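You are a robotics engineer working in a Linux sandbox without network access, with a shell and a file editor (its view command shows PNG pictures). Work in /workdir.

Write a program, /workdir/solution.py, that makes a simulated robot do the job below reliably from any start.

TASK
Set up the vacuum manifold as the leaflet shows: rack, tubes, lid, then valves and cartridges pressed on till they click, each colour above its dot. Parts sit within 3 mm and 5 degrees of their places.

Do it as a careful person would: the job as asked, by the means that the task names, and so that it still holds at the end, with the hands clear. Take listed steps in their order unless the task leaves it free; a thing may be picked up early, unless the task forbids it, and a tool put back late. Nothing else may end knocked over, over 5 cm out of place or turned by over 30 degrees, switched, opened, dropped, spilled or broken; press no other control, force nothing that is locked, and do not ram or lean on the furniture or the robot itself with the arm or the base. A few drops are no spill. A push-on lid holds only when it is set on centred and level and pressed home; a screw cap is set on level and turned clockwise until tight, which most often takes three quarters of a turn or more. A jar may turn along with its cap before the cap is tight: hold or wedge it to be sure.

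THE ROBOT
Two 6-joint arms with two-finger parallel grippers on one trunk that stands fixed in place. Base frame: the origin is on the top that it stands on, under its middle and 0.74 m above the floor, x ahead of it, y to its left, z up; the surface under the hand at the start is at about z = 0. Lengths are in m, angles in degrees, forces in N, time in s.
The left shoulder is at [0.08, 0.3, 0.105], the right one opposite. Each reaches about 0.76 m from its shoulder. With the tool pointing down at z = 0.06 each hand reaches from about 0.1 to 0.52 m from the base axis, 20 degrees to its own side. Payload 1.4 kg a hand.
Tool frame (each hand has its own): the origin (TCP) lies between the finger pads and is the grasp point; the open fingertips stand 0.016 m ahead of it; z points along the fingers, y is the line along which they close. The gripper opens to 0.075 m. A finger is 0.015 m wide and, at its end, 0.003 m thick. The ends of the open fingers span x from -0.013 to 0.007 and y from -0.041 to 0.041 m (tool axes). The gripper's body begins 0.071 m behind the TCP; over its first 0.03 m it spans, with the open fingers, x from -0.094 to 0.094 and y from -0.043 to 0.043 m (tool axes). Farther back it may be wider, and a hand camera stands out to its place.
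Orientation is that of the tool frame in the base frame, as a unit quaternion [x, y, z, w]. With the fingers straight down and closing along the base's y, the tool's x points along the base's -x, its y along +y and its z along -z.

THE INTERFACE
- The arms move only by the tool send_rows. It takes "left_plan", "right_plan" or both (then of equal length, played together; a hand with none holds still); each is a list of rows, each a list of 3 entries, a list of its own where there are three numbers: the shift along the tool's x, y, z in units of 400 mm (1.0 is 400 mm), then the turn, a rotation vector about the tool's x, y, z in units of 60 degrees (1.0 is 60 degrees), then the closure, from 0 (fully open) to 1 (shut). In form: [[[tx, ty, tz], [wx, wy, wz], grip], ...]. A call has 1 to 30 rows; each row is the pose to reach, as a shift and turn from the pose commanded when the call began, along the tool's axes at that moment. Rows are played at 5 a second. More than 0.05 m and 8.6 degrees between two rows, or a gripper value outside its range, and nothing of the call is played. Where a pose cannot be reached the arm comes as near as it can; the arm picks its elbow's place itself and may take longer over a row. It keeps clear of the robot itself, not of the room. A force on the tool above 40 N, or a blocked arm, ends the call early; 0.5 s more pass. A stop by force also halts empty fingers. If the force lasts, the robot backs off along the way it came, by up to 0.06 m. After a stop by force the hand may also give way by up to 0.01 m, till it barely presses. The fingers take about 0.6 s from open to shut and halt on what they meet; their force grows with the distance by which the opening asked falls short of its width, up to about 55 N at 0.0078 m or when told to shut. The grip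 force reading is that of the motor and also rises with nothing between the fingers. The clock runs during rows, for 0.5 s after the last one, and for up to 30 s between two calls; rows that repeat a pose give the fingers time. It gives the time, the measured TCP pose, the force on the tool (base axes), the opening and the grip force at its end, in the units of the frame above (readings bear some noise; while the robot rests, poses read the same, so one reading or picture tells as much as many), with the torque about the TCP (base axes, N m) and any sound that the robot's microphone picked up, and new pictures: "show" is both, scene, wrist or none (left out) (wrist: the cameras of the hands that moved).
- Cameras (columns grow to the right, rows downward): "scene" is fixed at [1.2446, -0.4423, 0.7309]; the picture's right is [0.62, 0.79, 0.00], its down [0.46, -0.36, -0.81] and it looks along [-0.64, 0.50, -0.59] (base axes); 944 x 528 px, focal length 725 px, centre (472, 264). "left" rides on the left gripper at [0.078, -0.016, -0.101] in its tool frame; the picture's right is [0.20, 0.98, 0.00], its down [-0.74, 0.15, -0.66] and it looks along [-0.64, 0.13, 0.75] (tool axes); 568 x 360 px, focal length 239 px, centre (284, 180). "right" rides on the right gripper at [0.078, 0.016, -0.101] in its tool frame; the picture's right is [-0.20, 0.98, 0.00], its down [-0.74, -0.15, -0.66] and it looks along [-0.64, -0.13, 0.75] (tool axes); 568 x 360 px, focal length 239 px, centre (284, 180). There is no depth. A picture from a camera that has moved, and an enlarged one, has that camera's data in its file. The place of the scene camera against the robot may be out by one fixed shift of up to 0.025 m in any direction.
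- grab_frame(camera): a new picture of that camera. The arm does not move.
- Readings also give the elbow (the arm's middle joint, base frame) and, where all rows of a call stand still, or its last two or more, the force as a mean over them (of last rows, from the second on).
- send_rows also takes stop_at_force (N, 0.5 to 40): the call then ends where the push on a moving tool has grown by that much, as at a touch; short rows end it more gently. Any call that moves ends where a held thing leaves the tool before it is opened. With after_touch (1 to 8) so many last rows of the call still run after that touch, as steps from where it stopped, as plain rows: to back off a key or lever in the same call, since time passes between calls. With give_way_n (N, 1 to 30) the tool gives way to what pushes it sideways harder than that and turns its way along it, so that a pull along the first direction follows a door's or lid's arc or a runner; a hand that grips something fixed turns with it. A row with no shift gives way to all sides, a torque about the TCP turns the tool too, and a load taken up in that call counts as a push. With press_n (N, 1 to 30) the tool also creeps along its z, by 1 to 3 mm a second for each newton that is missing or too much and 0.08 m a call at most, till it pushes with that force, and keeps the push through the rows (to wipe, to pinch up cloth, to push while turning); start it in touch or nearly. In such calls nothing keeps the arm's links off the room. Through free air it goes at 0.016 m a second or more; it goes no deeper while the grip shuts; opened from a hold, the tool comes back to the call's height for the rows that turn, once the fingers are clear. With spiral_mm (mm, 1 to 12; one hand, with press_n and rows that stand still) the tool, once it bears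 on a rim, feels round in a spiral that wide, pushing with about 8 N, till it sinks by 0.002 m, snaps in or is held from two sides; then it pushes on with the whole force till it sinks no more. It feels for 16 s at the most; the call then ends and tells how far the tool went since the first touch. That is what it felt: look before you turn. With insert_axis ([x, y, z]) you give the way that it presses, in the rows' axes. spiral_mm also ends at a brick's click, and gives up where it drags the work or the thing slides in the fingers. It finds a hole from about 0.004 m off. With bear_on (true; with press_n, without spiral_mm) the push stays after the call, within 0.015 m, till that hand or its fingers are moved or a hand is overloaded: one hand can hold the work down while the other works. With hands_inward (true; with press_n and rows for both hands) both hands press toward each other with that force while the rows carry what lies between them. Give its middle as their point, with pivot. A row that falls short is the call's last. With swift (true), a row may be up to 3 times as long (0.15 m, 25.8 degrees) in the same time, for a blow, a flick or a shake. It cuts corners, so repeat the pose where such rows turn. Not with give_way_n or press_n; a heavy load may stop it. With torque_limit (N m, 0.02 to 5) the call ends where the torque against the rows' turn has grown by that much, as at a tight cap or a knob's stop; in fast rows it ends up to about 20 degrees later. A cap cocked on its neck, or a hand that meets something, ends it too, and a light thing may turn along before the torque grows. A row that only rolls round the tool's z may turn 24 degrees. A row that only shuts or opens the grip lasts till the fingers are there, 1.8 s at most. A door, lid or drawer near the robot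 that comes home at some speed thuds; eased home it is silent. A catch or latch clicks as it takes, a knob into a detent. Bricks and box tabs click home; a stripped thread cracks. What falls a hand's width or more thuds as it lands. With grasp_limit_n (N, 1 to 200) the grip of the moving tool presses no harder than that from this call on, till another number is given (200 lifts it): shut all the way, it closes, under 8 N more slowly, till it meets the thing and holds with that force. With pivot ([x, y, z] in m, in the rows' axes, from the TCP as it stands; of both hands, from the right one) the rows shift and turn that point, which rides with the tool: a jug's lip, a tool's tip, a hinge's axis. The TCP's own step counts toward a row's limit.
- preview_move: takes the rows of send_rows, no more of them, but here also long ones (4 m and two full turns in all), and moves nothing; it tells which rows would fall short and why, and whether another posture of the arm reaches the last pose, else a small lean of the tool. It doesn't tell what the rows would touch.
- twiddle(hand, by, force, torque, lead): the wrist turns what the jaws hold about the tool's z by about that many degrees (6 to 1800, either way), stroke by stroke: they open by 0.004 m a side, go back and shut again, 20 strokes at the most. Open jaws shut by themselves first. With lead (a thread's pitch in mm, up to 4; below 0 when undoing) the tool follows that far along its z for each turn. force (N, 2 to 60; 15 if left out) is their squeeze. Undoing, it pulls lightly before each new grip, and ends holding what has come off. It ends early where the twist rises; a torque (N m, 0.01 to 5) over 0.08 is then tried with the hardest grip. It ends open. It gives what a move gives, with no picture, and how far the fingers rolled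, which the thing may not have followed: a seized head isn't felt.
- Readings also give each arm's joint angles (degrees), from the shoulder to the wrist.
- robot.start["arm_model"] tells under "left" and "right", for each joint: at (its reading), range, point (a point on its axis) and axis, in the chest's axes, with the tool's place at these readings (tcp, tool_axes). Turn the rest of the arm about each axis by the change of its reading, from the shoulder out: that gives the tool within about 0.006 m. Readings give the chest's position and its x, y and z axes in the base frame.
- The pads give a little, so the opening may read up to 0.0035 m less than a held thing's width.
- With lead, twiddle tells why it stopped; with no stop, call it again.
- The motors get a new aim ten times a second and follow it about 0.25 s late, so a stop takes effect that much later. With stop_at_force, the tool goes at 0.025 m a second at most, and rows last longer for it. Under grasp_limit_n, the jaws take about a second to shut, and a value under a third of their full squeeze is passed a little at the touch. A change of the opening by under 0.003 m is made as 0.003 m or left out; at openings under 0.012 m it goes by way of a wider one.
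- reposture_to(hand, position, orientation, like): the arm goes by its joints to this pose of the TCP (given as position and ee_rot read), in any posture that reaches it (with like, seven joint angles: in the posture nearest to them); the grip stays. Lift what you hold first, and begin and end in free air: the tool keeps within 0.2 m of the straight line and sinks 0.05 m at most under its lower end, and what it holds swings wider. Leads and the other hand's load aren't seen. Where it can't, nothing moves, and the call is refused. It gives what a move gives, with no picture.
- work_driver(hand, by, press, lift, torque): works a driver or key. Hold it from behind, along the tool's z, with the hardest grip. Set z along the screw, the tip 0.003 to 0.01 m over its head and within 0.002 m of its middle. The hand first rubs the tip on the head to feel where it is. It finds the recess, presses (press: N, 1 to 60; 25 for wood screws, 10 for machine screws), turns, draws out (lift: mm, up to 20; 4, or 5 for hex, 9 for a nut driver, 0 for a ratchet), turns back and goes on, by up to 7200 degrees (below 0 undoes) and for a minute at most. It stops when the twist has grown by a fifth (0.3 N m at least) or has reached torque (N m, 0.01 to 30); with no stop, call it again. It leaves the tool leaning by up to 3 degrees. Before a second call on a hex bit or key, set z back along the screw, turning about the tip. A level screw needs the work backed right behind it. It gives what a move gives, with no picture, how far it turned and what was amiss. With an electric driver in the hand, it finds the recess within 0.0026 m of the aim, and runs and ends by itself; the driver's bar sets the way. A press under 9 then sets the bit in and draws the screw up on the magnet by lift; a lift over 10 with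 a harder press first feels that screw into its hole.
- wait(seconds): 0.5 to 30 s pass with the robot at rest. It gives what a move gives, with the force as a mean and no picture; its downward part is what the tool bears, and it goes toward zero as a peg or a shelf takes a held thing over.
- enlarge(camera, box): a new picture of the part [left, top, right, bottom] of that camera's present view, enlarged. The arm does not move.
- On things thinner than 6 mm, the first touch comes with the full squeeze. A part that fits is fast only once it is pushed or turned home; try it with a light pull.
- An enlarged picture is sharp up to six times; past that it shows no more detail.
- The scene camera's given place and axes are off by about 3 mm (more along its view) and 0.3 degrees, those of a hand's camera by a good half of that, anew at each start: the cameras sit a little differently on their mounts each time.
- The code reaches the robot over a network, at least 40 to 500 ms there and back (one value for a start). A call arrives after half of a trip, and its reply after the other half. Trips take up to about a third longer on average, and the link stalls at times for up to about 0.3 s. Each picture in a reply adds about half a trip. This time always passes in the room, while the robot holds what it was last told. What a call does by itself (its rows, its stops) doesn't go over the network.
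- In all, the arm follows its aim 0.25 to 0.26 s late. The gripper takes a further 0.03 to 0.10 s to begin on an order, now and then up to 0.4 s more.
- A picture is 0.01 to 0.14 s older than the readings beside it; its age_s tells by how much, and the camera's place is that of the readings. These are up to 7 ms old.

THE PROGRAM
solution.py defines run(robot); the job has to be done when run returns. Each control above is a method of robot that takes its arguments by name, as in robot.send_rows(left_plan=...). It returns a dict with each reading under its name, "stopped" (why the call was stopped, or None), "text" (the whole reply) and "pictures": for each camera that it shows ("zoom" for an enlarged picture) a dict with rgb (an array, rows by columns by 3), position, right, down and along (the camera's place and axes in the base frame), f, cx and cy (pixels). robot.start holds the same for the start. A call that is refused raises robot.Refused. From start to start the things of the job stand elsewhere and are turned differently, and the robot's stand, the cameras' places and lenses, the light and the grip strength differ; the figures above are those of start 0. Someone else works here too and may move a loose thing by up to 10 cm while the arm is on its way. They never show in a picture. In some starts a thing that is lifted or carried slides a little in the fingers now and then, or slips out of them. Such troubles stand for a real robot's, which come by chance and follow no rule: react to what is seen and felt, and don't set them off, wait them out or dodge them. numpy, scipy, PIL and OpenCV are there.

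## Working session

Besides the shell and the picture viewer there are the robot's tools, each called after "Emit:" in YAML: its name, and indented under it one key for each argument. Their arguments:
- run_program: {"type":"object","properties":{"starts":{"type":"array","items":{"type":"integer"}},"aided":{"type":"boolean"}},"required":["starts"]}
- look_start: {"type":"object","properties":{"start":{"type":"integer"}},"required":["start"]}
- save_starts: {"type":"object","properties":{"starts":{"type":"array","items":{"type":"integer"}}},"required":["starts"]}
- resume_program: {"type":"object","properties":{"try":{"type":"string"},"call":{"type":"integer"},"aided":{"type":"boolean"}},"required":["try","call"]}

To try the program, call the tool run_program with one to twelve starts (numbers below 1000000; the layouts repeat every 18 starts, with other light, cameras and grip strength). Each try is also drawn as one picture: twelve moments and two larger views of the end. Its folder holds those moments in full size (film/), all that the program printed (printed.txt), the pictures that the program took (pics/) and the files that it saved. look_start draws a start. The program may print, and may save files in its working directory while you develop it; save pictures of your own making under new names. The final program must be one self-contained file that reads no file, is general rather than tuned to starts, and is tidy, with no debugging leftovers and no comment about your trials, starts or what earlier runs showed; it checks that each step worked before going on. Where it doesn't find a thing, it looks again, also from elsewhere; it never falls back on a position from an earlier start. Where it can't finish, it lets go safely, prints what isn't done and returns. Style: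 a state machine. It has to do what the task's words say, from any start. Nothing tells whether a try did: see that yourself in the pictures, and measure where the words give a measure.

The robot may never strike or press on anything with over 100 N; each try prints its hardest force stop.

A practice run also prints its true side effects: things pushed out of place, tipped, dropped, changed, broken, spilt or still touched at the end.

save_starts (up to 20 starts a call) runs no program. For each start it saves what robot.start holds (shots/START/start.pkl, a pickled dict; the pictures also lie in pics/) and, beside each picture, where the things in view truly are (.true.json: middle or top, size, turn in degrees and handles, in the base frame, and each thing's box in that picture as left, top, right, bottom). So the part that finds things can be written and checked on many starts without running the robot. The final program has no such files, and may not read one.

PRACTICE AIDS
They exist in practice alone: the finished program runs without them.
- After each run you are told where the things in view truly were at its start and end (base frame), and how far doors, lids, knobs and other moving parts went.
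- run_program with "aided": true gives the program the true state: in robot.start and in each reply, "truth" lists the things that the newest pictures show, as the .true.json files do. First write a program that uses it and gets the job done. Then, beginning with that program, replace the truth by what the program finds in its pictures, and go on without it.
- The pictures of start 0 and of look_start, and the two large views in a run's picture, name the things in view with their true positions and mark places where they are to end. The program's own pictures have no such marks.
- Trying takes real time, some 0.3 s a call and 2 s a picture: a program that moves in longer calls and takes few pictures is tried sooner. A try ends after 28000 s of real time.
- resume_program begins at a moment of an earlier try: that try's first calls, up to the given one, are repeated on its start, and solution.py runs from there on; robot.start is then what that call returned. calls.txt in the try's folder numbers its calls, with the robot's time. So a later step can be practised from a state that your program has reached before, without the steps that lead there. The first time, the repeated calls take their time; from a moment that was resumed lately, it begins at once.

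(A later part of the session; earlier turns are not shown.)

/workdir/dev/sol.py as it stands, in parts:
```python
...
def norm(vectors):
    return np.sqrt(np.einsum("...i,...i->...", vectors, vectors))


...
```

Emit:
run_program:
  starts: [1040,1041,1042,1043,1044,1045,1046,1047,1048,1049,1050,1057]

```text
start 1040: the program ran to its end; ended at 1145 s after 558 calls; force stops 0; side effects: none; picture: runs/029_start1040/film.png
truly, at the start (base frame, m): manifold tank middle [0.632, -0.03, 0.062], turned -8.0 degrees; collection rack middle [0.55, 0.172, 0.057], turned 0.0 degrees; manifold lid middle [0.55, 0.295, 0.035], turned 0.0 degrees; red collection tube middle [0.304, 0.088, 0.058], turned 4.0 degrees; yellow collection tube middle [0.2, 0.081, 0.058], turned 4.0 degrees; green collection tube middle [0.356, 0.091, 0.058], turned 4.0 degrees; blue collection tube middle [0.252, 0.085, 0.058], turned 4.0 degrees; red flow valve middle [0.193, -0.089, 0.008], turned 51.0 degrees; red extraction cartridge middle [0.406, 0.033, 0.009], turned 4.0 degrees; yellow flow valve middle [0.365, -0.076, 0.015], turned 175.0 degrees; yellow extraction cartridge middle [0.235, -0.036, 0.028], turned 168.0 degrees; green flow valve middle [0.224, -0.114, 0.015], turned -51.0 degrees; green extraction cartridge middle [0.308, 0.026, 0.045], turned 4.0 degrees; blue flow valve middle [0.277, 0.21, 0.015], turned 84.0 degrees; blue extraction cartridge middle [0.118, 0.004, 0.009], turned 4.0 degrees; lid board middle [0.55, 0.24, 0.004], turned 0.0 degrees
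truly, at the end (base frame, m): manifold tank middle [0.632, -0.03, 0.062], turned -8.0 degrees; collection rack middle [0.61, -0.027, 0.061], turned -9.0 degrees; manifold lid middle [0.608, -0.026, 0.125], turned -8.0 degrees; red collection tube middle [0.544, -0.017, 0.067], turned -56.0 degrees; yellow collection tube middle [0.588, -0.025, 0.067], turned -77.0 degrees; green collection tube middle [0.631, -0.03, 0.067], turned -27.0 degrees; blue collection tube middle [0.675, -0.038, 0.067], turned -28.0 degrees; red flow valve middle [0.543, -0.016, 0.157], turned 63.0 degrees; red extraction cartridge middle [0.543, -0.017, 0.201], turned 2.0 degrees; yellow flow valve middle [0.586, -0.023, 0.158], turned 165.0 degrees; yellow extraction cartridge middle [0.587, -0.023, 0.201], turned -86.0 degrees; green flow valve middle [0.63, -0.029, 0.158], turned -31.0 degrees; green extraction cartridge middle [0.63, -0.029, 0.201], turned -147.0 degrees; blue flow valve middle [0.673, -0.036, 0.158], turned -172.0 degrees; blue extraction cartridge middle [0.673, -0.036, 0.201], turned 28.0 degrees; spectrophotometer wavelength dial middle [0.226, 0.745, 0.215], turned to -0.0 degrees (shut 0.0, open 150.0)
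truly, parts that move: spectrophotometer wavelength dial turns from 0 (shut) to 150 (open) degrees: -0 at the start, -0 to -0 on the way, -0 at the end
The manifold is set up.

start 1041: the program ran to its end; ended at 1222 s after 585 calls; force stops 0; side effects: none; picture: runs/029_start1041/film.png
truly, at the start (base frame, m): manifold tank middle [0.629, 0.002, 0.062], turned 6.0 degrees; collection rack middle [0.532, 0.143, 0.057], turned -170.0 degrees; manifold lid middle [0.542, 0.341, 0.035], turned -158.0 degrees; red collection tube middle [0.316, 0.082, 0.058], turned 0.0 degrees; yellow collection tube middle [0.212, 0.082, 0.058], turned 0.0 degrees; green collection tube middle [0.368, 0.082, 0.058], turned 0.0 degrees; blue collection tube middle [0.264, 0.082, 0.058], turned 0.0 degrees; red flow valve middle [0.255, -0.098, 0.015], turned -49.0 degrees; red extraction cartridge middle [0.154, 0.016, 0.009], turned -174.0 degrees; yellow flow valve middle [0.432, -0.056, 0.015], turned -67.0 degrees; yellow extraction cartridge middle [0.264, 0.02, 0.045], turned 0.0 degrees; green flow valve middle [0.308, -0.101, 0.015], turned 61.0 degrees; green extraction cartridge middle [0.316, 0.02, 0.045], turned 0.0 degrees; blue flow valve middle [0.308, 0.24, 0.015], turned -117.0 degrees; blue extraction cartridge middle [0.151, -0.101, 0.009], turned -94.0 degrees; lid board middle [0.55, 0.24, 0.004], turned 0.0 degrees
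truly, at the end (base frame, m): manifold tank middle [0.629, 0.002, 0.062], turned 6.0 degrees; collection rack middle [0.606, 0.001, 0.061], turned -174.0 degrees; manifold lid middle [0.606, -0.001, 0.125], turned 6.0 degrees; red collection tube middle [0.54, -0.006, 0.067], turned -40.0 degrees; yellow collection tube middle [0.585, -0.001, 0.067], turned -59.0 degrees; green collection tube middle [0.628, 0.002, 0.067], turned -50.0 degrees; blue collection tube middle [0.672, 0.008, 0.067], turned -12.0 degrees; red flow valve middle [0.54, -0.007, 0.158], turned -48.0 degrees; red extraction cartridge middle [0.54, -0.008, 0.201], turned 121.0 degrees; yellow flow valve middle [0.584, -0.003, 0.157], turned -67.0 degrees; yellow extraction cartridge middle [0.584, -0.003, 0.201], turned -23.0 degrees; green flow valve middle [0.628, 0.001, 0.158], turned 20.0 degrees; green extraction cartridge middle [0.628, 0.001, 0.201], turned -154.0 degrees; blue flow valve middle [0.672, 0.006, 0.158], turned -99.0 degrees; blue extraction cartridge middle [0.672, 0.006, 0.201], turned 143.0 degrees; spectrophotometer wavelength dial middle [0.226, 0.745, 0.215], turned to -0.0 degrees (shut 0.0, open 150.0)
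truly, parts that move: spectrophotometer wavelength dial turns from 0 (shut) to 150 (open) degrees: -0 at the start, -0 to -0 on the way, -0 at the end
The manifold is set up.

start 1042: the program ran to its end; ended at 1205 s after 584 calls; force stops 0; side effects: none; picture: runs/029_start1042/film.png
truly, at the start (base frame, m): manifold tank middle [0.59, 0.007, 0.062], turned -6.0 degrees; collection rack middle [0.573, 0.135, 0.057], turned 176.0 degrees; manifold lid middle [0.5, 0.326, 0.031], turned 149.0 degrees; red collection tube middle [0.316, 0.082, 0.058], turned 0.0 degrees; yellow collection tube middle [0.212, 0.082, 0.058], turned 0.0 degrees; green collection tube middle [0.368, 0.082, 0.058], turned 0.0 degrees; blue collection tube middle [0.264, 0.082, 0.058], turned 0.0 degrees; red flow valve middle [0.293, -0.099, 0.015], turned 1.0 degrees; red extraction cartridge middle [0.439, -0.108, 0.009], turned 94.0 degrees; yellow flow valve middle [0.337, -0.093, 0.015], turned 135.0 degrees; yellow extraction cartridge middle [0.264, 0.02, 0.045], turned 0.0 degrees; green flow valve middle [0.199, -0.118, 0.008], turned 176.0 degrees; green extraction cartridge middle [0.316, 0.02, 0.045], turned 0.0 degrees; blue flow valve middle [0.416, 0.043, 0.015], turned -17.0 degrees; blue extraction cartridge middle [0.123, 0.066, 0.009], turned -35.0 degrees; lid board middle [0.55, 0.24, 0.004], turned 0.0 degrees
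truly, at the end (base frame, m): manifold tank middle [0.59, 0.007, 0.062], turned -6.0 degrees; collection rack middle [0.566, 0.01, 0.061], turned 174.0 degrees; manifold lid middle [0.567, 0.009, 0.125], turned -6.0 degrees; red collection tube middle [0.501, 0.017, 0.067], turned 28.0 degrees; yellow collection tube middle [0.545, 0.013, 0.067], turned 40.0 degrees; green collection tube middle [0.589, 0.008, 0.067], turned 21.0 degrees; blue collection tube middle [0.632, 0.004, 0.067], turned -30.0 degrees; red flow valve middle [0.501, 0.015, 0.157], turned -10.0 degrees; red extraction cartridge middle [0.501, 0.015, 0.201], turned 119.0 degrees; yellow flow valve middle [0.545, 0.011, 0.157], turned 146.0 degrees; yellow extraction cartridge middle [0.545, 0.011, 0.201], turned 63.0 degrees; green flow valve middle [0.589, 0.007, 0.158], turned -114.0 degrees; green extraction cartridge middle [0.589, 0.007, 0.201], turned -94.0 degrees; blue flow valve middle [0.633, 0.002, 0.158], turned 77.0 degrees; blue extraction cartridge middle [0.633, 0.002, 0.201], turned -73.0 degrees; spectrophotometer wavelength dial middle [0.226, 0.745, 0.215], turned to -0.0 degrees (shut 0.0, open 150.0)
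truly, parts that move: spectrophotometer wavelength dial turns from 0 (shut) to 150 (open) degrees: -0 at the start, -0 to -0 on the way, -0 at the end
Setback: a pose is out of the right arm's reach
The manifold is set up.

start 1043: the program ran to its end; ended at 1228 s after 602 calls; force stops 0; side effects: none; picture: runs/029_start1043/film.png
truly, at the start (base frame, m): manifold tank middle [0.613, 0.044, 0.062], turned 4.0 degrees; collection rack middle [0.545, 0.172, 0.057], turned -1.0 degrees; manifold lid middle [0.446, 0.298, 0.031], turned 178.0 degrees; red collection tube middle [0.316, 0.082, 0.058], turned 0.0 degrees; yellow collection tube middle [0.212, 0.082, 0.058], turned 0.0 degrees; green collection tube middle [0.368, 0.082, 0.058], turned 0.0 degrees; blue collection tube middle [0.264, 0.082, 0.058], turned 0.0 degrees; red flow valve middle [0.276, -0.093, 0.015], turned -87.0 degrees; red extraction cartridge middle [0.207, -0.126, 0.009], turned 142.0 degrees; yellow flow valve middle [0.431, -0.025, 0.008], turned -91.0 degrees; yellow extraction cartridge middle [0.264, 0.02, 0.045], turned 0.0 degrees; green flow valve middle [0.212, -0.042, 0.027], turned 0.0 degrees; green extraction cartridge middle [0.316, 0.02, 0.045], turned 0.0 degrees; blue flow valve middle [0.292, 0.222, 0.015], turned -141.0 degrees; blue extraction cartridge middle [0.158, -0.117, 0.009], turned -24.0 degrees; lid board middle [0.546, 0.24, 0.004], turned -1.0 degrees
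truly, at the end (base frame, m): manifold tank middle [0.613, 0.044, 0.062], turned 4.0 degrees; collection rack middle [0.59, 0.043, 0.061], turned 3.0 degrees; manifold lid middle [0.59, 0.043, 0.125], turned 4.0 degrees; red collection tube middle [0.524, 0.038, 0.067], turned 39.0 degrees; yellow collection tube middle [0.569, 0.042, 0.067], turned 61.0 degrees; green collection tube middle [0.613, 0.044, 0.067], turned 29.0 degrees; blue collection tube middle [0.656, 0.047, 0.067], turned 40.0 degrees; red flow valve middle [0.524, 0.039, 0.157], turned -78.0 degrees; red extraction cartridge middle [0.524, 0.039, 0.201], turned 122.0 degrees; yellow flow valve middle [0.568, 0.042, 0.157], turned -91.0 degrees; yellow extraction cartridge middle [0.568, 0.042, 0.201], turned -19.0 degrees; green flow valve middle [0.612, 0.045, 0.158], turned 41.0 degrees; green extraction cartridge middle [0.612, 0.045, 0.201], turned -153.0 degrees; blue flow valve middle [0.656, 0.048, 0.158], turned -91.0 degrees; blue extraction cartridge middle [0.656, 0.048, 0.201], turned 39.0 degrees; cuvette drawer middle [0.211, 0.73, 0.013], slid to 0.0 (shut 0.0, open 0.368)
truly, parts that move: spectrophotometer wavelength dial turns from 0 (shut) to 150 (open) degrees: -0 at the start, -0 to -0 on the way, -0 at the end; cuvette drawer slides from 0 (shut) to 368 (open) mm: 0 at the start, 0 to 0 on the way, 0 at the end
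Setback: the fingers missed the yellow valve
The manifold is set up.

start 1044: the program ran to its end; ended at 1279 s after 610 calls; force stops 0; side effects: none; picture: runs/029_start1044/film.png
truly, at the start (base frame, m): manifold tank middle [0.572, 0.038, 0.062], turned 178.0 degrees; collection rack middle [0.55, 0.172, 0.057], turned 0.0 degrees; manifold lid middle [0.55, 0.295, 0.035], turned 0.0 degrees; red collection tube middle [0.315, 0.079, 0.058], turned 0.0 degrees; yellow collection tube middle [0.211, 0.079, 0.058], turned 0.0 degrees; green collection tube middle [0.367, 0.079, 0.058], turned 0.0 degrees; blue collection tube middle [0.263, 0.079, 0.058], turned 0.0 degrees; red flow valve middle [0.254, -0.07, 0.023], turned 129.0 degrees; red extraction cartridge middle [0.121, 0.032, 0.009], turned -137.0 degrees; yellow flow valve middle [0.419, -0.091, 0.015], turned -178.0 degrees; yellow extraction cartridge middle [0.263, 0.017, 0.045], turned 0.0 degrees; green flow valve middle [0.27, -0.014, 0.016], turned -1.0 degrees; green extraction cartridge middle [0.315, 0.017, 0.045], turned 0.0 degrees; blue flow valve middle [0.492, -0.055, 0.015], turned 156.0 degrees; blue extraction cartridge middle [0.259, 0.165, 0.009], turned -76.0 degrees; lid board middle [0.55, 0.24, 0.004], turned 0.0 degrees
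truly, at the end (base frame, m): manifold tank middle [0.572, 0.038, 0.062], turned 178.0 degrees; collection rack middle [0.595, 0.037, 0.061], turned -2.0 degrees; manifold lid middle [0.596, 0.037, 0.125], turned 178.0 degrees; red collection tube middle [0.661, 0.035, 0.067], turned 20.0 degrees; yellow collection tube middle [0.617, 0.037, 0.067], turned 1.0 degrees; green collection tube middle [0.574, 0.039, 0.067], turned 39.0 degrees; blue collection tube middle [0.529, 0.04, 0.067], turned 50.0 degrees; red flow valve middle [0.662, 0.034, 0.158], turned 142.0 degrees; red extraction cartridge middle [0.662, 0.034, 0.201], turned 130.0 degrees; yellow flow valve middle [0.618, 0.036, 0.157], turned 152.0 degrees; yellow extraction cartridge middle [0.618, 0.036, 0.201], turned 84.0 degrees; green flow valve middle [0.574, 0.037, 0.157], turned -153.0 degrees; green extraction cartridge middle [0.574, 0.037, 0.201], turned -158.0 degrees; blue flow valve middle [0.53, 0.039, 0.157], turned 155.0 degrees; blue extraction cartridge middle [0.53, 0.038, 0.201], turned 57.0 degrees
Setback: the right arm has no free path
The manifold is set up.

start 1045: the program ran to its end; ended at 1151 s after 545 calls; force stops 1, the hardest at 40 N; side effects: none; picture: runs/029_start1045/film.png
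truly, at the start (base frame, m): manifold tank middle [0.59, 0.001, 0.062], turned -6.0 degrees; collection rack middle [0.515, 0.132, 0.057], turned 178.0 degrees; manifold lid middle [0.548, 0.361, 0.031], turned -1.0 degrees; red collection tube middle [0.316, 0.082, 0.058], turned 0.0 degrees; yellow collection tube middle [0.212, 0.082, 0.058], turned 0.0 degrees; green collection tube middle [0.368, 0.082, 0.058], turned 0.0 degrees; blue collection tube middle [0.264, 0.082, 0.058], turned 0.0 degrees; red flow valve middle [0.264, -0.042, 0.027], turned 0.0 degrees; red extraction cartridge middle [0.347, -0.117, 0.009], turned -55.0 degrees; yellow flow valve middle [0.396, -0.119, 0.008], turned 136.0 degrees; yellow extraction cartridge middle [0.264, 0.02, 0.045], turned 0.0 degrees; green flow valve middle [0.243, -0.098, 0.015], turned -78.0 degrees; green extraction cartridge middle [0.316, 0.02, 0.045], turned 0.0 degrees; blue flow valve middle [0.151, 0.143, 0.015], turned -114.0 degrees; blue extraction cartridge middle [0.257, 0.223, 0.009], turned -68.0 degrees; lid board middle [0.55, 0.24, 0.004], turned 0.0 degrees
truly, at the end (base frame, m): manifold tank middle [0.59, 0.001, 0.062], turned -6.0 degrees; collection rack middle [0.568, 0.003, 0.061], turned 173.0 degrees; manifold lid middle [0.567, 0.003, 0.125], turned -7.0 degrees; red collection tube middle [0.503, 0.011, 0.067], turned 29.0 degrees; yellow collection tube middle [0.547, 0.006, 0.067], turned 39.0 degrees; green collection tube middle [0.59, 0.001, 0.067], turned 23.0 degrees; blue collection tube middle [0.635, -0.004, 0.067], turned -19.0 degrees; red flow valve middle [0.502, 0.011, 0.157], turned -10.0 degrees; red extraction cartridge middle [0.502, 0.01, 0.201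], turned 132.0 degrees; yellow flow valve middle [0.545, 0.005, 0.157], turned -76.0 degrees; yellow extraction cartridge middle [0.545, 0.006, 0.201], turned -19.0 degrees; green flow valve middle [0.589, 0.0, 0.158], turned -58.0 degrees; green extraction cartridge middle [0.589, 0.0, 0.201], turned -129.0 degrees; blue flow valve middle [0.633, -0.005, 0.158], turned -164.0 degrees; blue extraction cartridge middle [0.633, -0.005, 0.201], turned 60.0 degrees
truly, parts that move: spectrophotometer wavelength dial turns from 0 (shut) to 150 (open) degrees: -0 at the start, -0 to -0 on the way, -0 at the end
Setback: the left arm stopped in row 8 (left hand): the force on the tool passed its limit at 40 N (the readings are from after the stop); the commanded pose is now the measured one
The manifold is set up.

start 1046: the program ran to its end; ended at 1481 s after 649 calls; force stops 0; side effects: none; picture: runs/029_start1046/film.png
truly, at the start (base frame, m): manifold tank middle [0.662, -0.051, 0.062], turned 3.0 degrees; collection rack middle [0.6, 0.143, 0.057], turned 109.0 degrees; manifold lid middle [0.525, 0.338, 0.031], turned 172.0 degrees; red collection tube middle [0.316, 0.082, 0.058], turned 0.0 degrees; yellow collection tube middle [0.212, 0.082, 0.058], turned 0.0 degrees; green collection tube middle [0.368, 0.082, 0.058], turned 0.0 degrees; blue collection tube middle [0.264, 0.082, 0.058], turned 0.0 degrees; red flow valve middle [0.28, -0.01, 0.016], turned 4.0 degrees; red extraction cartridge middle [0.123, 0.056, 0.009], turned 36.0 degrees; yellow flow valve middle [0.346, -0.101, 0.008], turned 4.0 degrees; yellow extraction cartridge middle [0.264, 0.02, 0.045], turned 0.0 degrees; green flow valve middle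 [0.237, -0.089, 0.015], turned 2.0 degrees; green extraction cartridge middle [0.316, 0.02, 0.045], turned 0.0 degrees; blue flow valve middle [0.334, 0.262, 0.015], turned 144.0 degrees; blue extraction cartridge middle [0.152, 0.102, 0.009], turned 6.0 degrees; lid board middle [0.554, 0.222, 0.004], turned -3.0 degrees
truly, at the end (base frame, m): manifold tank middle [0.662, -0.051, 0.062], turned 4.0 degrees; collection rack middle [0.638, -0.052, 0.061], turned 4.0 degrees; manifold lid middle [0.64, -0.053, 0.125], turned 3.0 degrees; red collection tube middle [0.571, -0.057, 0.067], turned -40.0 degrees; yellow collection tube middle [0.616, -0.054, 0.067], turned -51.0 degrees; red flow valve middle [0.574, -0.057, 0.157], turned -143.0 degrees; red extraction cartridge middle [0.574, -0.057, 0.201], turned 50.0 degrees; yellow flow valve middle [0.618, -0.054, 0.157], turned 76.0 degrees; yellow extraction cartridge middle [0.618, -0.054, 0.201], turned 54.0 degrees; green flow valve middle [0.662, -0.051, 0.158], turned -54.0 degrees; green extraction cartridge middle [0.662, -0.051, 0.201], turned -165.0 degrees; blue flow valve middle [0.706, -0.049, 0.158], turned 153.0 degrees; blue extraction cartridge middle [0.706, -0.049, 0.201], turned 42.0 degrees
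truly, parts that move: spectrophotometer wavelength dial turns from 0 (shut) to 150 (open) degrees: -0 at the start, -0 to -0 on the way, -0 at the end
The manifold is set up.

start 1047: the program ran to its end; ended at 1257 s after 568 calls; force stops 0; side effects: none; picture: runs/029_start1047/film.png
truly, at the start (base frame, m): manifold tank middle [0.637, 0.049, 0.062], turned -2.0 degrees; collection rack middle [0.55, 0.172, 0.057], turned 0.0 degrees; manifold lid middle [0.44, 0.329, 0.031], turned 153.0 degrees; red collection tube middle [0.316, 0.082, 0.058], turned 0.0 degrees; yellow collection tube middle [0.212, 0.082, 0.058], turned 0.0 degrees; green collection tube middle [0.368, 0.082, 0.058], turned 0.0 degrees; blue collection tube middle [0.264, 0.082, 0.058], turned 0.0 degrees; red flow valve middle [0.295, -0.088, 0.015], turned 177.0 degrees; red extraction cartridge middle [0.131, 0.139, 0.009], turned -21.0 degrees; yellow flow valve middle [0.346, -0.01, 0.016], turned 174.0 degrees; yellow extraction cartridge middle [0.264, 0.02, 0.045], turned 0.0 degrees; green flow valve middle [0.212, -0.042, 0.027], turned 0.0 degrees; green extraction cartridge middle [0.316, 0.02, 0.045], turned 0.0 degrees; blue flow valve middle [0.153, 0.081, 0.008], turned -89.0 degrees; blue extraction cartridge middle [0.231, -0.124, 0.009], turned -2.0 degrees; lid board middle [0.55, 0.24, 0.004], turned 0.0 degrees
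truly, at the end (base frame, m): manifold tank middle [0.637, 0.049, 0.062], turned -2.0 degrees; collection rack middle [0.615, 0.05, 0.061], turned -2.0 degrees; manifold lid middle [0.613, 0.051, 0.125], turned -2.0 degrees; red collection tube middle [0.549, 0.052, 0.067], turned 29.0 degrees; yellow collection tube middle [0.593, 0.051, 0.067], turned 60.0 degrees; green collection tube middle [0.637, 0.049, 0.067], turned 29.0 degrees; blue collection tube middle [0.68, 0.047, 0.067], turned 34.0 degrees; red flow valve middle [0.547, 0.053, 0.158], turned 167.0 degrees; red extraction cartridge middle [0.547, 0.053, 0.201], turned 58.0 degrees; yellow flow valve middle [0.591, 0.051, 0.158], turned 102.0 degrees; yellow extraction cartridge middle [0.592, 0.051, 0.201], turned -133.0 degrees; green flow valve middle [0.635, 0.05, 0.158], turned 41.0 degrees; green extraction cartridge middle [0.635, 0.05, 0.201], turned -154.0 degrees; blue flow valve middle [0.679, 0.048, 0.158], turned 61.0 degrees; blue extraction cartridge middle [0.679, 0.048, 0.201], turned 41.0 degrees; spectrophotometer wavelength dial middle [0.226, 0.745, 0.215], turned to -0.0 degrees (shut 0.0, open 150.0)
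truly, parts that move: spectrophotometer wavelength dial turns from 0 (shut) to 150 (open) degrees: -0 at the start, -0 to -0 on the way, -0 at the end
The manifold is set up.

start 1048: the program ran to its end; ended at 1372 s after 595 calls; force stops 0; side effects: none; picture: runs/029_start1048/film.png
truly, at the start (base frame, m): manifold tank middle [0.605, 0.026, 0.062], turned 11.0 degrees; collection rack middle [0.55, 0.172, 0.057], turned 0.0 degrees; manifold lid middle [0.22, 0.289, 0.027], turned -67.0 degrees; red collection tube middle [0.316, 0.082, 0.058], turned 0.0 degrees; yellow collection tube middle [0.212, 0.082, 0.058], turned 0.0 degrees; green collection tube middle [0.368, 0.082, 0.058], turned 0.0 degrees; blue collection tube middle [0.264, 0.082, 0.058], turned 0.0 degrees; red flow valve middle [0.27, -0.067, 0.023], turned 104.0 degrees; red extraction cartridge middle [0.455, 0.085, 0.009], turned -13.0 degrees; yellow flow valve middle [0.351, -0.009, 0.023], turned -126.0 degrees; yellow extraction cartridge middle [0.235, -0.011, 0.021], turned 91.0 degrees; green flow valve middle [0.306, -0.085, 0.015], turned -51.0 degrees; green extraction cartridge middle [0.249, 0.051, 0.017], turned 86.0 degrees; blue flow valve middle [0.159, 0.043, 0.015], turned 37.0 degrees; blue extraction cartridge middle [0.375, -0.128, 0.009], turned -33.0 degrees; lid board middle [0.55, 0.24, 0.004], turned 0.0 degrees
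truly, at the end (base frame, m): manifold tank middle [0.605, 0.026, 0.062], turned 11.0 degrees; collection rack middle [0.583, 0.022, 0.061], turned 11.0 degrees; manifold lid middle [0.583, 0.021, 0.125], turned 12.0 degrees; red collection tube middle [0.518, 0.009, 0.067], turned -39.0 degrees; yellow collection tube middle [0.562, 0.018, 0.067], turned -59.0 degrees; green collection tube middle [0.605, 0.026, 0.067], turned 0.0 degrees; blue collection tube middle [0.648, 0.036, 0.067], turned -19.0 degrees; red flow valve middle [0.519, 0.008, 0.157], turned 124.0 degrees; red extraction cartridge middle [0.519, 0.008, 0.201], turned 39.0 degrees; yellow flow valve middle [0.562, 0.017, 0.157], turned 175.0 degrees; yellow extraction cartridge middle [0.562, 0.017, 0.201], turned -18.0 degrees; green flow valve middle [0.605, 0.026, 0.157], turned -61.0 degrees; green extraction cartridge middle [0.605, 0.026, 0.201], turned 172.0 degrees; blue flow valve middle [0.648, 0.034, 0.158], turned 45.0 degrees; blue extraction cartridge middle [0.648, 0.034, 0.201], turned 21.0 degrees
The manifold is set up.

start 1049: the program ran to its end; ended at 1311 s after 579 calls; force stops 0; side effects: none; picture: runs/029_start1049/film.png
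truly, at the start (base frame, m): manifold tank middle [0.62, -0.028, 0.062], turned 35.0 degrees; collection rack middle [0.55, 0.172, 0.057], turned 0.0 degrees; manifold lid middle [0.535, 0.338, 0.035], turned 16.0 degrees; red collection tube middle [0.305, 0.093, 0.058], turned 0.0 degrees; yellow collection tube middle [0.201, 0.093, 0.058], turned 0.0 degrees; green collection tube middle [0.357, 0.093, 0.058], turned 0.0 degrees; blue collection tube middle [0.253, 0.093, 0.058], turned 0.0 degrees; red flow valve middle [0.264, -0.111, 0.008], turned -21.0 degrees; red extraction cartridge middle [0.141, -0.037, 0.009], turned -140.0 degrees; yellow flow valve middle [0.421, -0.054, 0.015], turned 67.0 degrees; yellow extraction cartridge middle [0.253, 0.031, 0.045], turned 0.0 degrees; green flow valve middle [0.207, -0.113, 0.015], turned 161.0 degrees; green extraction cartridge middle [0.305, 0.031, 0.045], turned 0.0 degrees; blue flow valve middle [0.163, 0.121, 0.015], turned 25.0 degrees; blue extraction cartridge middle [0.405, 0.176, 0.009], turned 150.0 degrees; lid board middle [0.55, 0.24, 0.004], turned 0.0 degrees
truly, at the end (base frame, m): manifold tank middle [0.621, -0.028, 0.062], turned 35.0 degrees; collection rack middle [0.601, -0.041, 0.061], turned 35.0 degrees; manifold lid middle [0.603, -0.041, 0.125], turned 35.0 degrees; red collection tube middle [0.547, -0.078, 0.067], turned -30.0 degrees; red flow valve middle [0.549, -0.079, 0.157], turned -81.0 degrees; red extraction cartridge middle [0.549, -0.079, 0.201], turned 111.0 degrees; yellow flow valve middle [0.585, -0.054, 0.157], turned 47.0 degrees; yellow extraction cartridge middle [0.585, -0.054, 0.201], turned -18.0 degrees; green flow valve middle [0.621, -0.029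, 0.158], turned -170.0 degrees; green extraction cartridge middle [0.621, -0.029, 0.201], turned -174.0 degrees; blue flow valve middle [0.657, -0.003, 0.158], turned 3.0 degrees; blue extraction cartridge middle [0.657, -0.003, 0.201], turned -109.0 degrees; spectrophotometer wavelength dial middle [0.226, 0.745, 0.215], turned to -0.0 degrees (shut 0.0, open 150.0)
truly, parts that move: spectrophotometer wavelength dial turns from 0 (shut) to 150 (open) degrees: -0 at the start, -0 to -0 on the way, -0 at the end
The manifold is set up.

start 1050: the program ran to its end; ended at 1489 s after 666 calls; force stops 0; side effects: none; picture: runs/029_start1050/film.png
truly, at the start (base frame, m): manifold tank middle [0.629, 0.009, 0.062], turned 3.0 degrees; collection rack middle [0.556, 0.145, 0.057], turned -13.0 degrees; manifold lid middle [0.514, 0.315, 0.031], turned 168.0 degrees; red collection tube middle [0.317, 0.08, 0.058], turned 0.0 degrees; yellow collection tube middle [0.213, 0.079, 0.058], turned 0.0 degrees; green collection tube middle [0.369, 0.08, 0.058], turned 0.0 degrees; blue collection tube middle [0.265, 0.079, 0.058], turned 0.0 degrees; red flow valve middle [0.209, -0.072, 0.023], turned -139.0 degrees; red extraction cartridge middle [0.314, 0.25, 0.009], turned 57.0 degrees; yellow flow valve middle [0.363, -0.088, 0.015], turned -17.0 degrees; yellow extraction cartridge middle [0.265, 0.017, 0.045], turned 0.0 degrees; green flow valve middle [0.28, -0.108, 0.015], turned 68.0 degrees; green extraction cartridge middle [0.317, 0.018, 0.045], turned 0.0 degrees; blue flow valve middle [0.428, -0.12, 0.015], turned -180.0 degrees; blue extraction cartridge middle [0.126, 0.122, 0.009], turned -66.0 degrees; lid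 board middle [0.553, 0.229, 0.004], turned -3.0 degrees
truly, at the end (base frame, m): manifold tank middle [0.629, 0.009, 0.062], turned 3.0 degrees; collection rack middle [0.606, 0.007, 0.061], turned 3.0 degrees; manifold lid middle [0.607, 0.007, 0.125], turned 3.0 degrees; red collection tube middle [0.54, 0.003, 0.067], turned -51.0 degrees; yellow collection tube middle [0.585, 0.006, 0.067], turned -59.0 degrees; green collection tube middle [0.628, 0.008, 0.067], turned -19.0 degrees; blue collection tube middle [0.672, 0.01, 0.067], turned 51.0 degrees; red flow valve middle [0.541, 0.004, 0.157], turned -100.0 degrees; red extraction cartridge middle [0.541, 0.004, 0.201], turned 60.0 degrees; yellow flow valve middle [0.585, 0.006, 0.157], turned -18.0 degrees; yellow extraction cartridge middle [0.585, 0.006, 0.201], turned 18.0 degrees; green flow valve middle [0.629, 0.008, 0.157], turned 79.0 degrees; green extraction cartridge middle [0.629, 0.008, 0.201], turned -149.0 degrees; blue flow valve middle [0.673, 0.011, 0.158], turned -153.0 degrees; blue extraction cartridge middle [0.673, 0.011, 0.201], turned 51.0 degrees; spectrophotometer wavelength dial middle [0.226, 0.745, 0.215], turned to -0.0 degrees (shut 0.0, open 150.0)
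truly, parts that move: cuvette drawer slides from 0 (shut) to 368 (open) mm: 0 at the start, 0 to 0 on the way, 0 at the end; spectrophotometer wavelength dial turns from 0 (shut) to 150 (open) degrees: -0 at the start, -0 to -0 on the way, -0 at the end
Setback: the right arm stopped in row 1 (right hand): the held thing left the tool; the commanded pose is now the measured one
Setback: the left arm fell short of a pose
Setback: the left arm fell short of a pose
Setback: the right arm fell short of a pose
Setback: the left arm fell short of a pose
Setback: the left arm fell short of a pose
The manifold is set up.

start 1057: the program ran to its end; ended at 1126 s after 557 calls; force stops 0; side effects: none; picture: runs/029_start1057/film.png
truly, at the start (base frame, m): manifold tank middle [0.584, 0.002, 0.062], turned 2.0 degrees; collection rack middle [0.543, 0.153, 0.057], turned -162.0 degrees; manifold lid middle [0.385, 0.338, 0.031], turned 175.0 degrees; red collection tube middle [0.316, 0.082, 0.058], turned 0.0 degrees; yellow collection tube middle [0.212, 0.082, 0.058], turned 0.0 degrees; green collection tube middle [0.368, 0.082, 0.058], turned 0.0 degrees; blue collection tube middle [0.264, 0.082, 0.058], turned 0.0 degrees; red flow valve middle [0.261, -0.073, 0.023], turned -3.0 degrees; red extraction cartridge middle [0.116, 0.055, 0.009], turned 166.0 degrees; yellow flow valve middle [0.433, -0.029, 0.008], turned 106.0 degrees; yellow extraction cartridge middle [0.264, 0.02, 0.045], turned 0.0 degrees; green flow valve middle [0.219, -0.013, 0.023], turned 43.0 degrees; green extraction cartridge middle [0.316, 0.02, 0.045], turned 0.0 degrees; blue flow valve middle [0.359, 0.224, 0.015], turned -48.0 degrees; blue extraction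 cartridge middle [0.158, -0.122, 0.009], turned 151.0 degrees; lid board middle [0.536, 0.259, 0.004], turned 3.0 degrees
truly, at the end (base frame, m): manifold tank middle [0.584, 0.002, 0.062], turned 2.0 degrees; collection rack middle [0.56, 0.002, 0.061], turned -179.0 degrees; manifold lid middle [0.562, 0.001, 0.125], turned 1.0 degrees; red collection tube middle [0.494, 0.0, 0.067], turned -60.0 degrees; yellow collection tube middle [0.539, 0.001, 0.067], turned -70.0 degrees; green collection tube middle [0.583, 0.002, 0.067], turned 29.0 degrees; blue collection tube middle [0.626, 0.003, 0.067], turned -20.0 degrees; red flow valve middle [0.496, -0.001, 0.157], turned 4.0 degrees; red extraction cartridge middle [0.496, -0.001, 0.201], turned 119.0 degrees; yellow flow valve middle [0.54, 0.001, 0.157], turned -99.0 degrees; yellow extraction cartridge middle [0.54, 0.001, 0.201], turned -60.0 degrees; green flow valve middle [0.584, 0.002, 0.157], turned -17.0 degrees; green extraction cartridge middle [0.584, 0.002, 0.201], turned -40.0 degrees; blue flow valve middle [0.628, 0.003, 0.158], turned -59.0 degrees; blue extraction cartridge middle [0.628, 0.003, 0.201], turned 143.0 degrees; spectrophotometer wavelength dial middle [0.226, 0.745, 0.215], turned to -0.0 degrees (shut 0.0, open 150.0)
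truly, parts that move: spectrophotometer wavelength dial turns from 0 (shut) to 150 (open) degrees: -0 at the start, -0 to -0 on the way, -0 at the end
The manifold is set up.
```

```bash
cd /workdir/tmp && ls ../runs/029_start1045 && cat > off2.py <<'E'
import numpy as np
D={
1040:"632 -30 -8|610 -27 -9|608 -26 -8|544 -17;588 -25;631 -30;675 -38|543 -16;586 -23;630 -29;673 -36|543 -17;587 -23;630 -29;673 -36",
1041:"629 2 6|606 1 6|606 -1 6|540 -6;585 -1;628 2;672 8|540 -7;584 -3;628 1;672 6|540 -8;584 -3;628 1;672 6",
1042:"590 7 -6|566 10 -6|567 9 -6|501 17;545 13;589 8;632 4|501 15;545 11;589 7;633 2|501 15;545 11;589 7;633 2",
1043:"613 44 4|590 43 3|590 43 4|524 38;569 42;613 44;656 47|524 39;568 42;612 45;656 48|524 39;568 42;612 45;656 48",
1044:"572 38 178|595 37 178|596 37 178|661 35;617 37;574 39;529 40|662 34;618 36;574 37;530 39|662 34;618 36;574 37;530 38",
1045:"590 1 -6|568 3 -7|567 3 -7|503 11;547 6;590 1;635 -4|502 11;545 5;589 0;633 -5|502 10;545 6;589 0;633 -5",
1046:"662 -51 4|638 -52 4|640 -53 3|571 -57;616 -54;nan nan;nan nan|574 -57;618 -54;662 -51;706 -49|574 -57;618 -54;662 -51;706 -49",
1047:"637 49 -2|615 50 -2|613 51 -2|549 52;593 51;637 49;680 47|547 53;591 51;635 50;679 48|547 53;592 51;635 50;679 48",
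1048:"605 26 11|583 22 11|583 21 12|518 9;562 18;605 26;648 36|519 8;562 17;605 26;648 34|519 8;562 17;605 26;648 34",
1049:"621 -28 35|601 -41 35|603 -41 35|547 -78;nan nan;nan nan;nan nan|549 -79;585 -54;621 -29;657 -3|549 -79;585 -54;621 -29;657 -3",
1050:"629 9 3|606 7 3|607 7 3|540 3;585 6;628 8;672 10|541 4;585 6;629 8;673 11|541 4;585 6;629 8;673 11",
1057:"584 2 2|560 2 1|562 1 1|494 0;539 1;583 2;626 3|496 -1;540 1;584 2;628 3|496 -1;540 1;584 2;628 3"}
np.set_printoptions(precision=1,suppress=True)
for k,s in D.items():
    p=s.split('|'); T,R,L=[np.array(x.split(),float) for x in p[:3]]; tu,va,ca=[np.array([y.split() for y in x.split(';')],float) for x in p[3:]]
    u=lambda A:np.array([np.cos(np.radians(A[2])),np.sin(np.radians(A[2]))]); C=T[:2]-23*u(T); X=(np.arange(4)-1.5)[:,None]*44
    n=lambda a:np.linalg.norm(a,axis=-1)
    print(k,'rack %.1f lid %.1f'%(n(R[:2]-C),n(L[:2]-C)),'tubes/tank',n(tu-C-X*u(T)),'tubes/rack',n(tu-R[:2]-X*u(R)),'valves %.1f carts %.1f'%(n(va-C-X*u(T)).max(),n(ca-C-X*u(T)).max()))
E
python3 off2.py; grep -n -i -E "stop|force" ../runs/029_start1045/calls.txt | head; cat ../runs/029_start1045/printed.txt
```

```text
calls.txt
film
film.png
pics
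printed.txt
solution.py
1040 rack 0.8 lid 1.5 tubes/tank [0.6 1.4 0.1 2.1] tubes/rack [0.9 1.5 0.9 0.7] valves 1.8 carts 1.6
1041 rack 1.4 lid 0.6 tubes/tank [1.4 1.9 0.1 1.5] tubes/rack [0.4 0.9 1.3 0.4] valves 0.9 carts 0.9
1042 rack 1.3 lid 0.4 tubes/tank [0.9 1.3 0.9 1.7] tubes/rack [0.6 1.1 1.2 1. ] valves 1.4 carts 1.4
1043 rack 0.6 lid 0.6 tubes/tank [0.3 1.4 1.  0.1] tubes/rack [1.5 1.  1.  0.6] valves 1.2 carts 1.2
1044 rack 0.2 lid 1.0 tubes/tank [0.1 0.6 1.4 0.5] tubes/rack [0.3 0.8 1.6 0.7] valves 1.4 carts 1.8
1045 rack 1.0 lid 0.4 tubes/tank [1.7 1.8 1.  2.3] tubes/rack [0.5 0.9 0.7 1.8] valves 1.5 carts 1.5
1046 rack 1.2 lid 1.0 tubes/tank [2.2 1.1 nan nan] tubes/rack [1.2 0.5 nan nan] valves 1.5 carts 1.5
1047 rack 1.0 lid 1.6 tubes/tank [1.  1.1 1.  0.5] tubes/rack [0.3 0.2 0.2 1.2] valves 1.4 carts 1.4
1048 rack 0.7 lid 0.8 tubes/tank [0.4 1.3 1.  2. ] tubes/rack [0.5 0.6 0.5 1.4] valves 1.7 carts 1.7
1049 rack 1.2 lid 0.9 tubes/tank [1.5 nan nan nan] tubes/rack [0.9 nan nan nan] valves 0.9 carts 0.9
1050 rack 0.8 lid 1.3 tubes/tank [1.3 1.1 0.9 1.3] tubes/rack [0.6 1.  0.2 0.5] valves 1.4 carts 1.4
1057 rack 1.3 lid 1.0 tubes/tank [1.5 0.6 0.  1.1] tubes/rack [0.8 1.2 1.1 0.2] valves 1.1 carts 1.1
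Setback: the left arm stopped in row 8 (left hand): the force on the tool passed its limit at 40 N (the readings are from after the stop); the commanded pose is now the measured one
The manifold is set up.
```

View /workdir/runs/029_start1049/film.png

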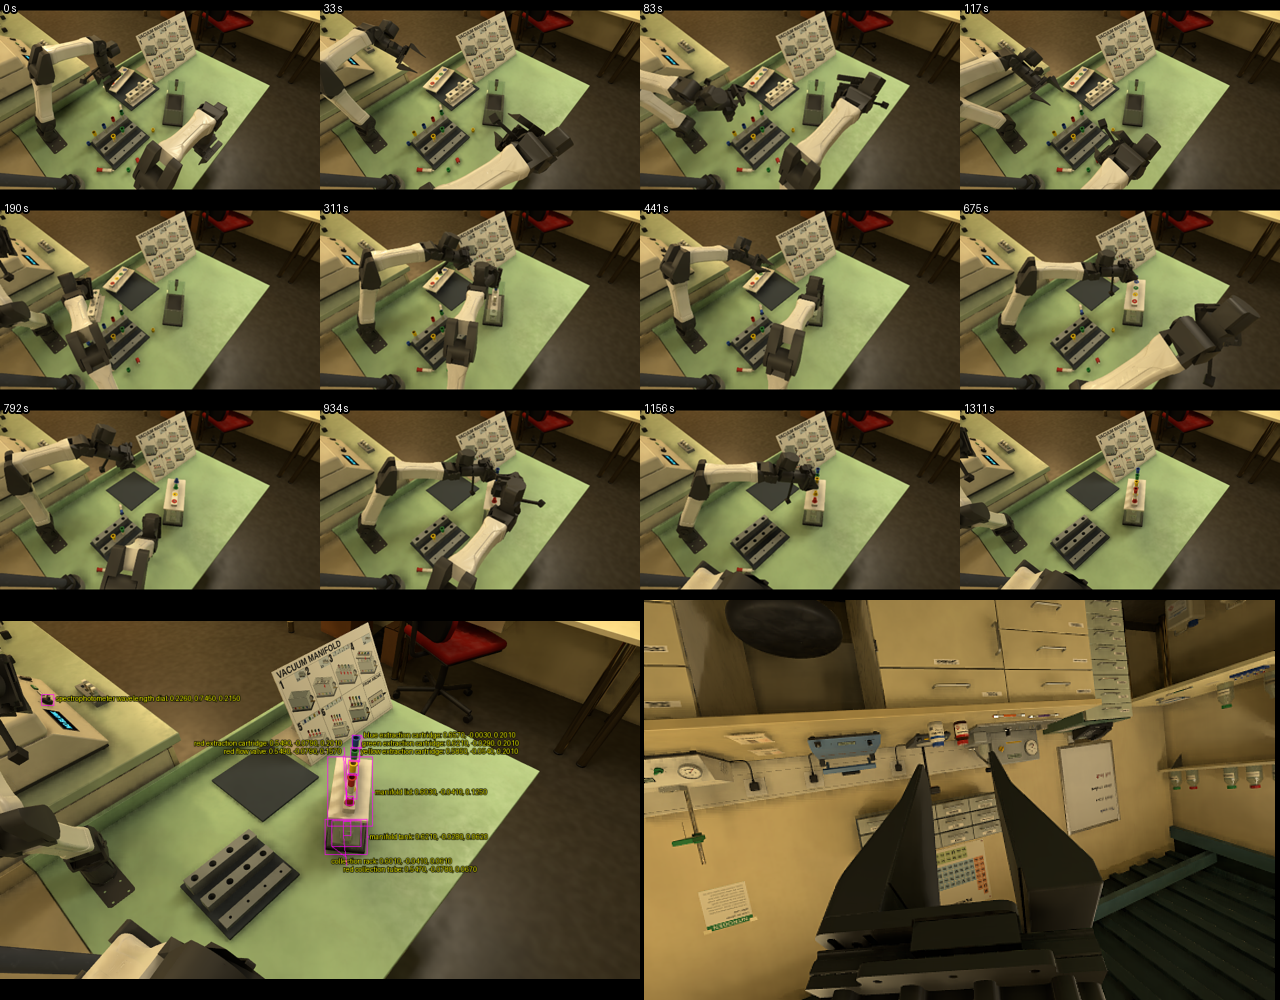

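```bash
cd /workdir/tmp && cat seq.py; head -30 ../runs/029_start1045/calls.txt; ls ../runs/029_start1045/pics | wc -l; ls ../runs/029_start1045/pics | head -12; cat ../runs/029_start1045/pics/005*.json | head -40; awk '{print $2,$3,$4}' ../runs/029_start1045/calls.txt | sort | uniq -c | sort -rn | head
```

```text
import glob,json,cv2,numpy as np,sys
run,s,a,n,out=sys.argv[1],int(sys.argv[2]),int(sys.argv[3]),int(sys.argv[4]),sys.argv[5]
d=f'/workdir/runs/{run}_start{s}/pics/'; num=lambda f:int(f.split('/')[-1].split('_')[0])
fs=sorted(glob.glob(d+'*zoom.png'),key=num); p0=np.array(json.load(open(d+'000_scene.json'))['position'])
pick=[f for f in fs if np.linalg.norm(json.load(open(f[:-3]+'json'))['position']-p0)<.01 and num(f)>a][:n]
ims=[cv2.putText(cv2.resize(cv2.imread(f),(360,202)),str(num(f)),(4,20),0,.7,(255,255,255),2) for f in pick]; ims+=[0*ims[0]]*(-len(ims)%5)
cv2.imwrite(out,np.vstack([np.hstack(ims[k:k+5]) for k in range(0,len(ims),5)]))
1 1.7 s reposture_to
2 7.3 s send_rows
3 8.1 s reposture_to
4 13.7 s send_rows
5 13.8 s grab_frame
6 14.9 s grab_frame
7 15.1 s grab_frame
8 15.2 s grab_frame
9 15.3 s enlarge
10 27.3 s send_rows
11 30.6 s send_rows
12 30.6 s grab_frame
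13 30.8 s grab_frame
14 30.9 s grab_frame
15 31.1 s enlarge
16 39.1 s send_rows
17 44.1 s send_rows
18 49.1 s send_rows
19 54.1 s send_rows
20 54.2 s grab_frame
21 54.4 s grab_frame
22 54.5 s grab_frame
23 54.6 s enlarge
24 62.2 s send_rows
25 66.7 s send_rows
26 66.7 s grab_frame
27 66.9 s grab_frame
28 67.0 s grab_frame
29 67.1 s enlarge
30 76.6 s send_rows
394
000_left.json
000_left.png
000_right.json
000_right.png
000_scene.json
000_scene.png
007_scene.json
007_scene.png
008_scene.json
008_scene.png
009_left.json
009_left.png
      1 998.5 s send_rows
      1 996.1 s send_rows
      1 993.3 s enlarge
      1 993.1 s grab_frame
      1 993.0 s send_rows
      1 987.8 s send_rows
      1 982.6 s send_rows
      1 977.0 s send_rows
      1 971.1 s send_rows
      1 968.7 s send_rowscat: '../runs/029_start1045/pics/005*.json': No such file or directory
```

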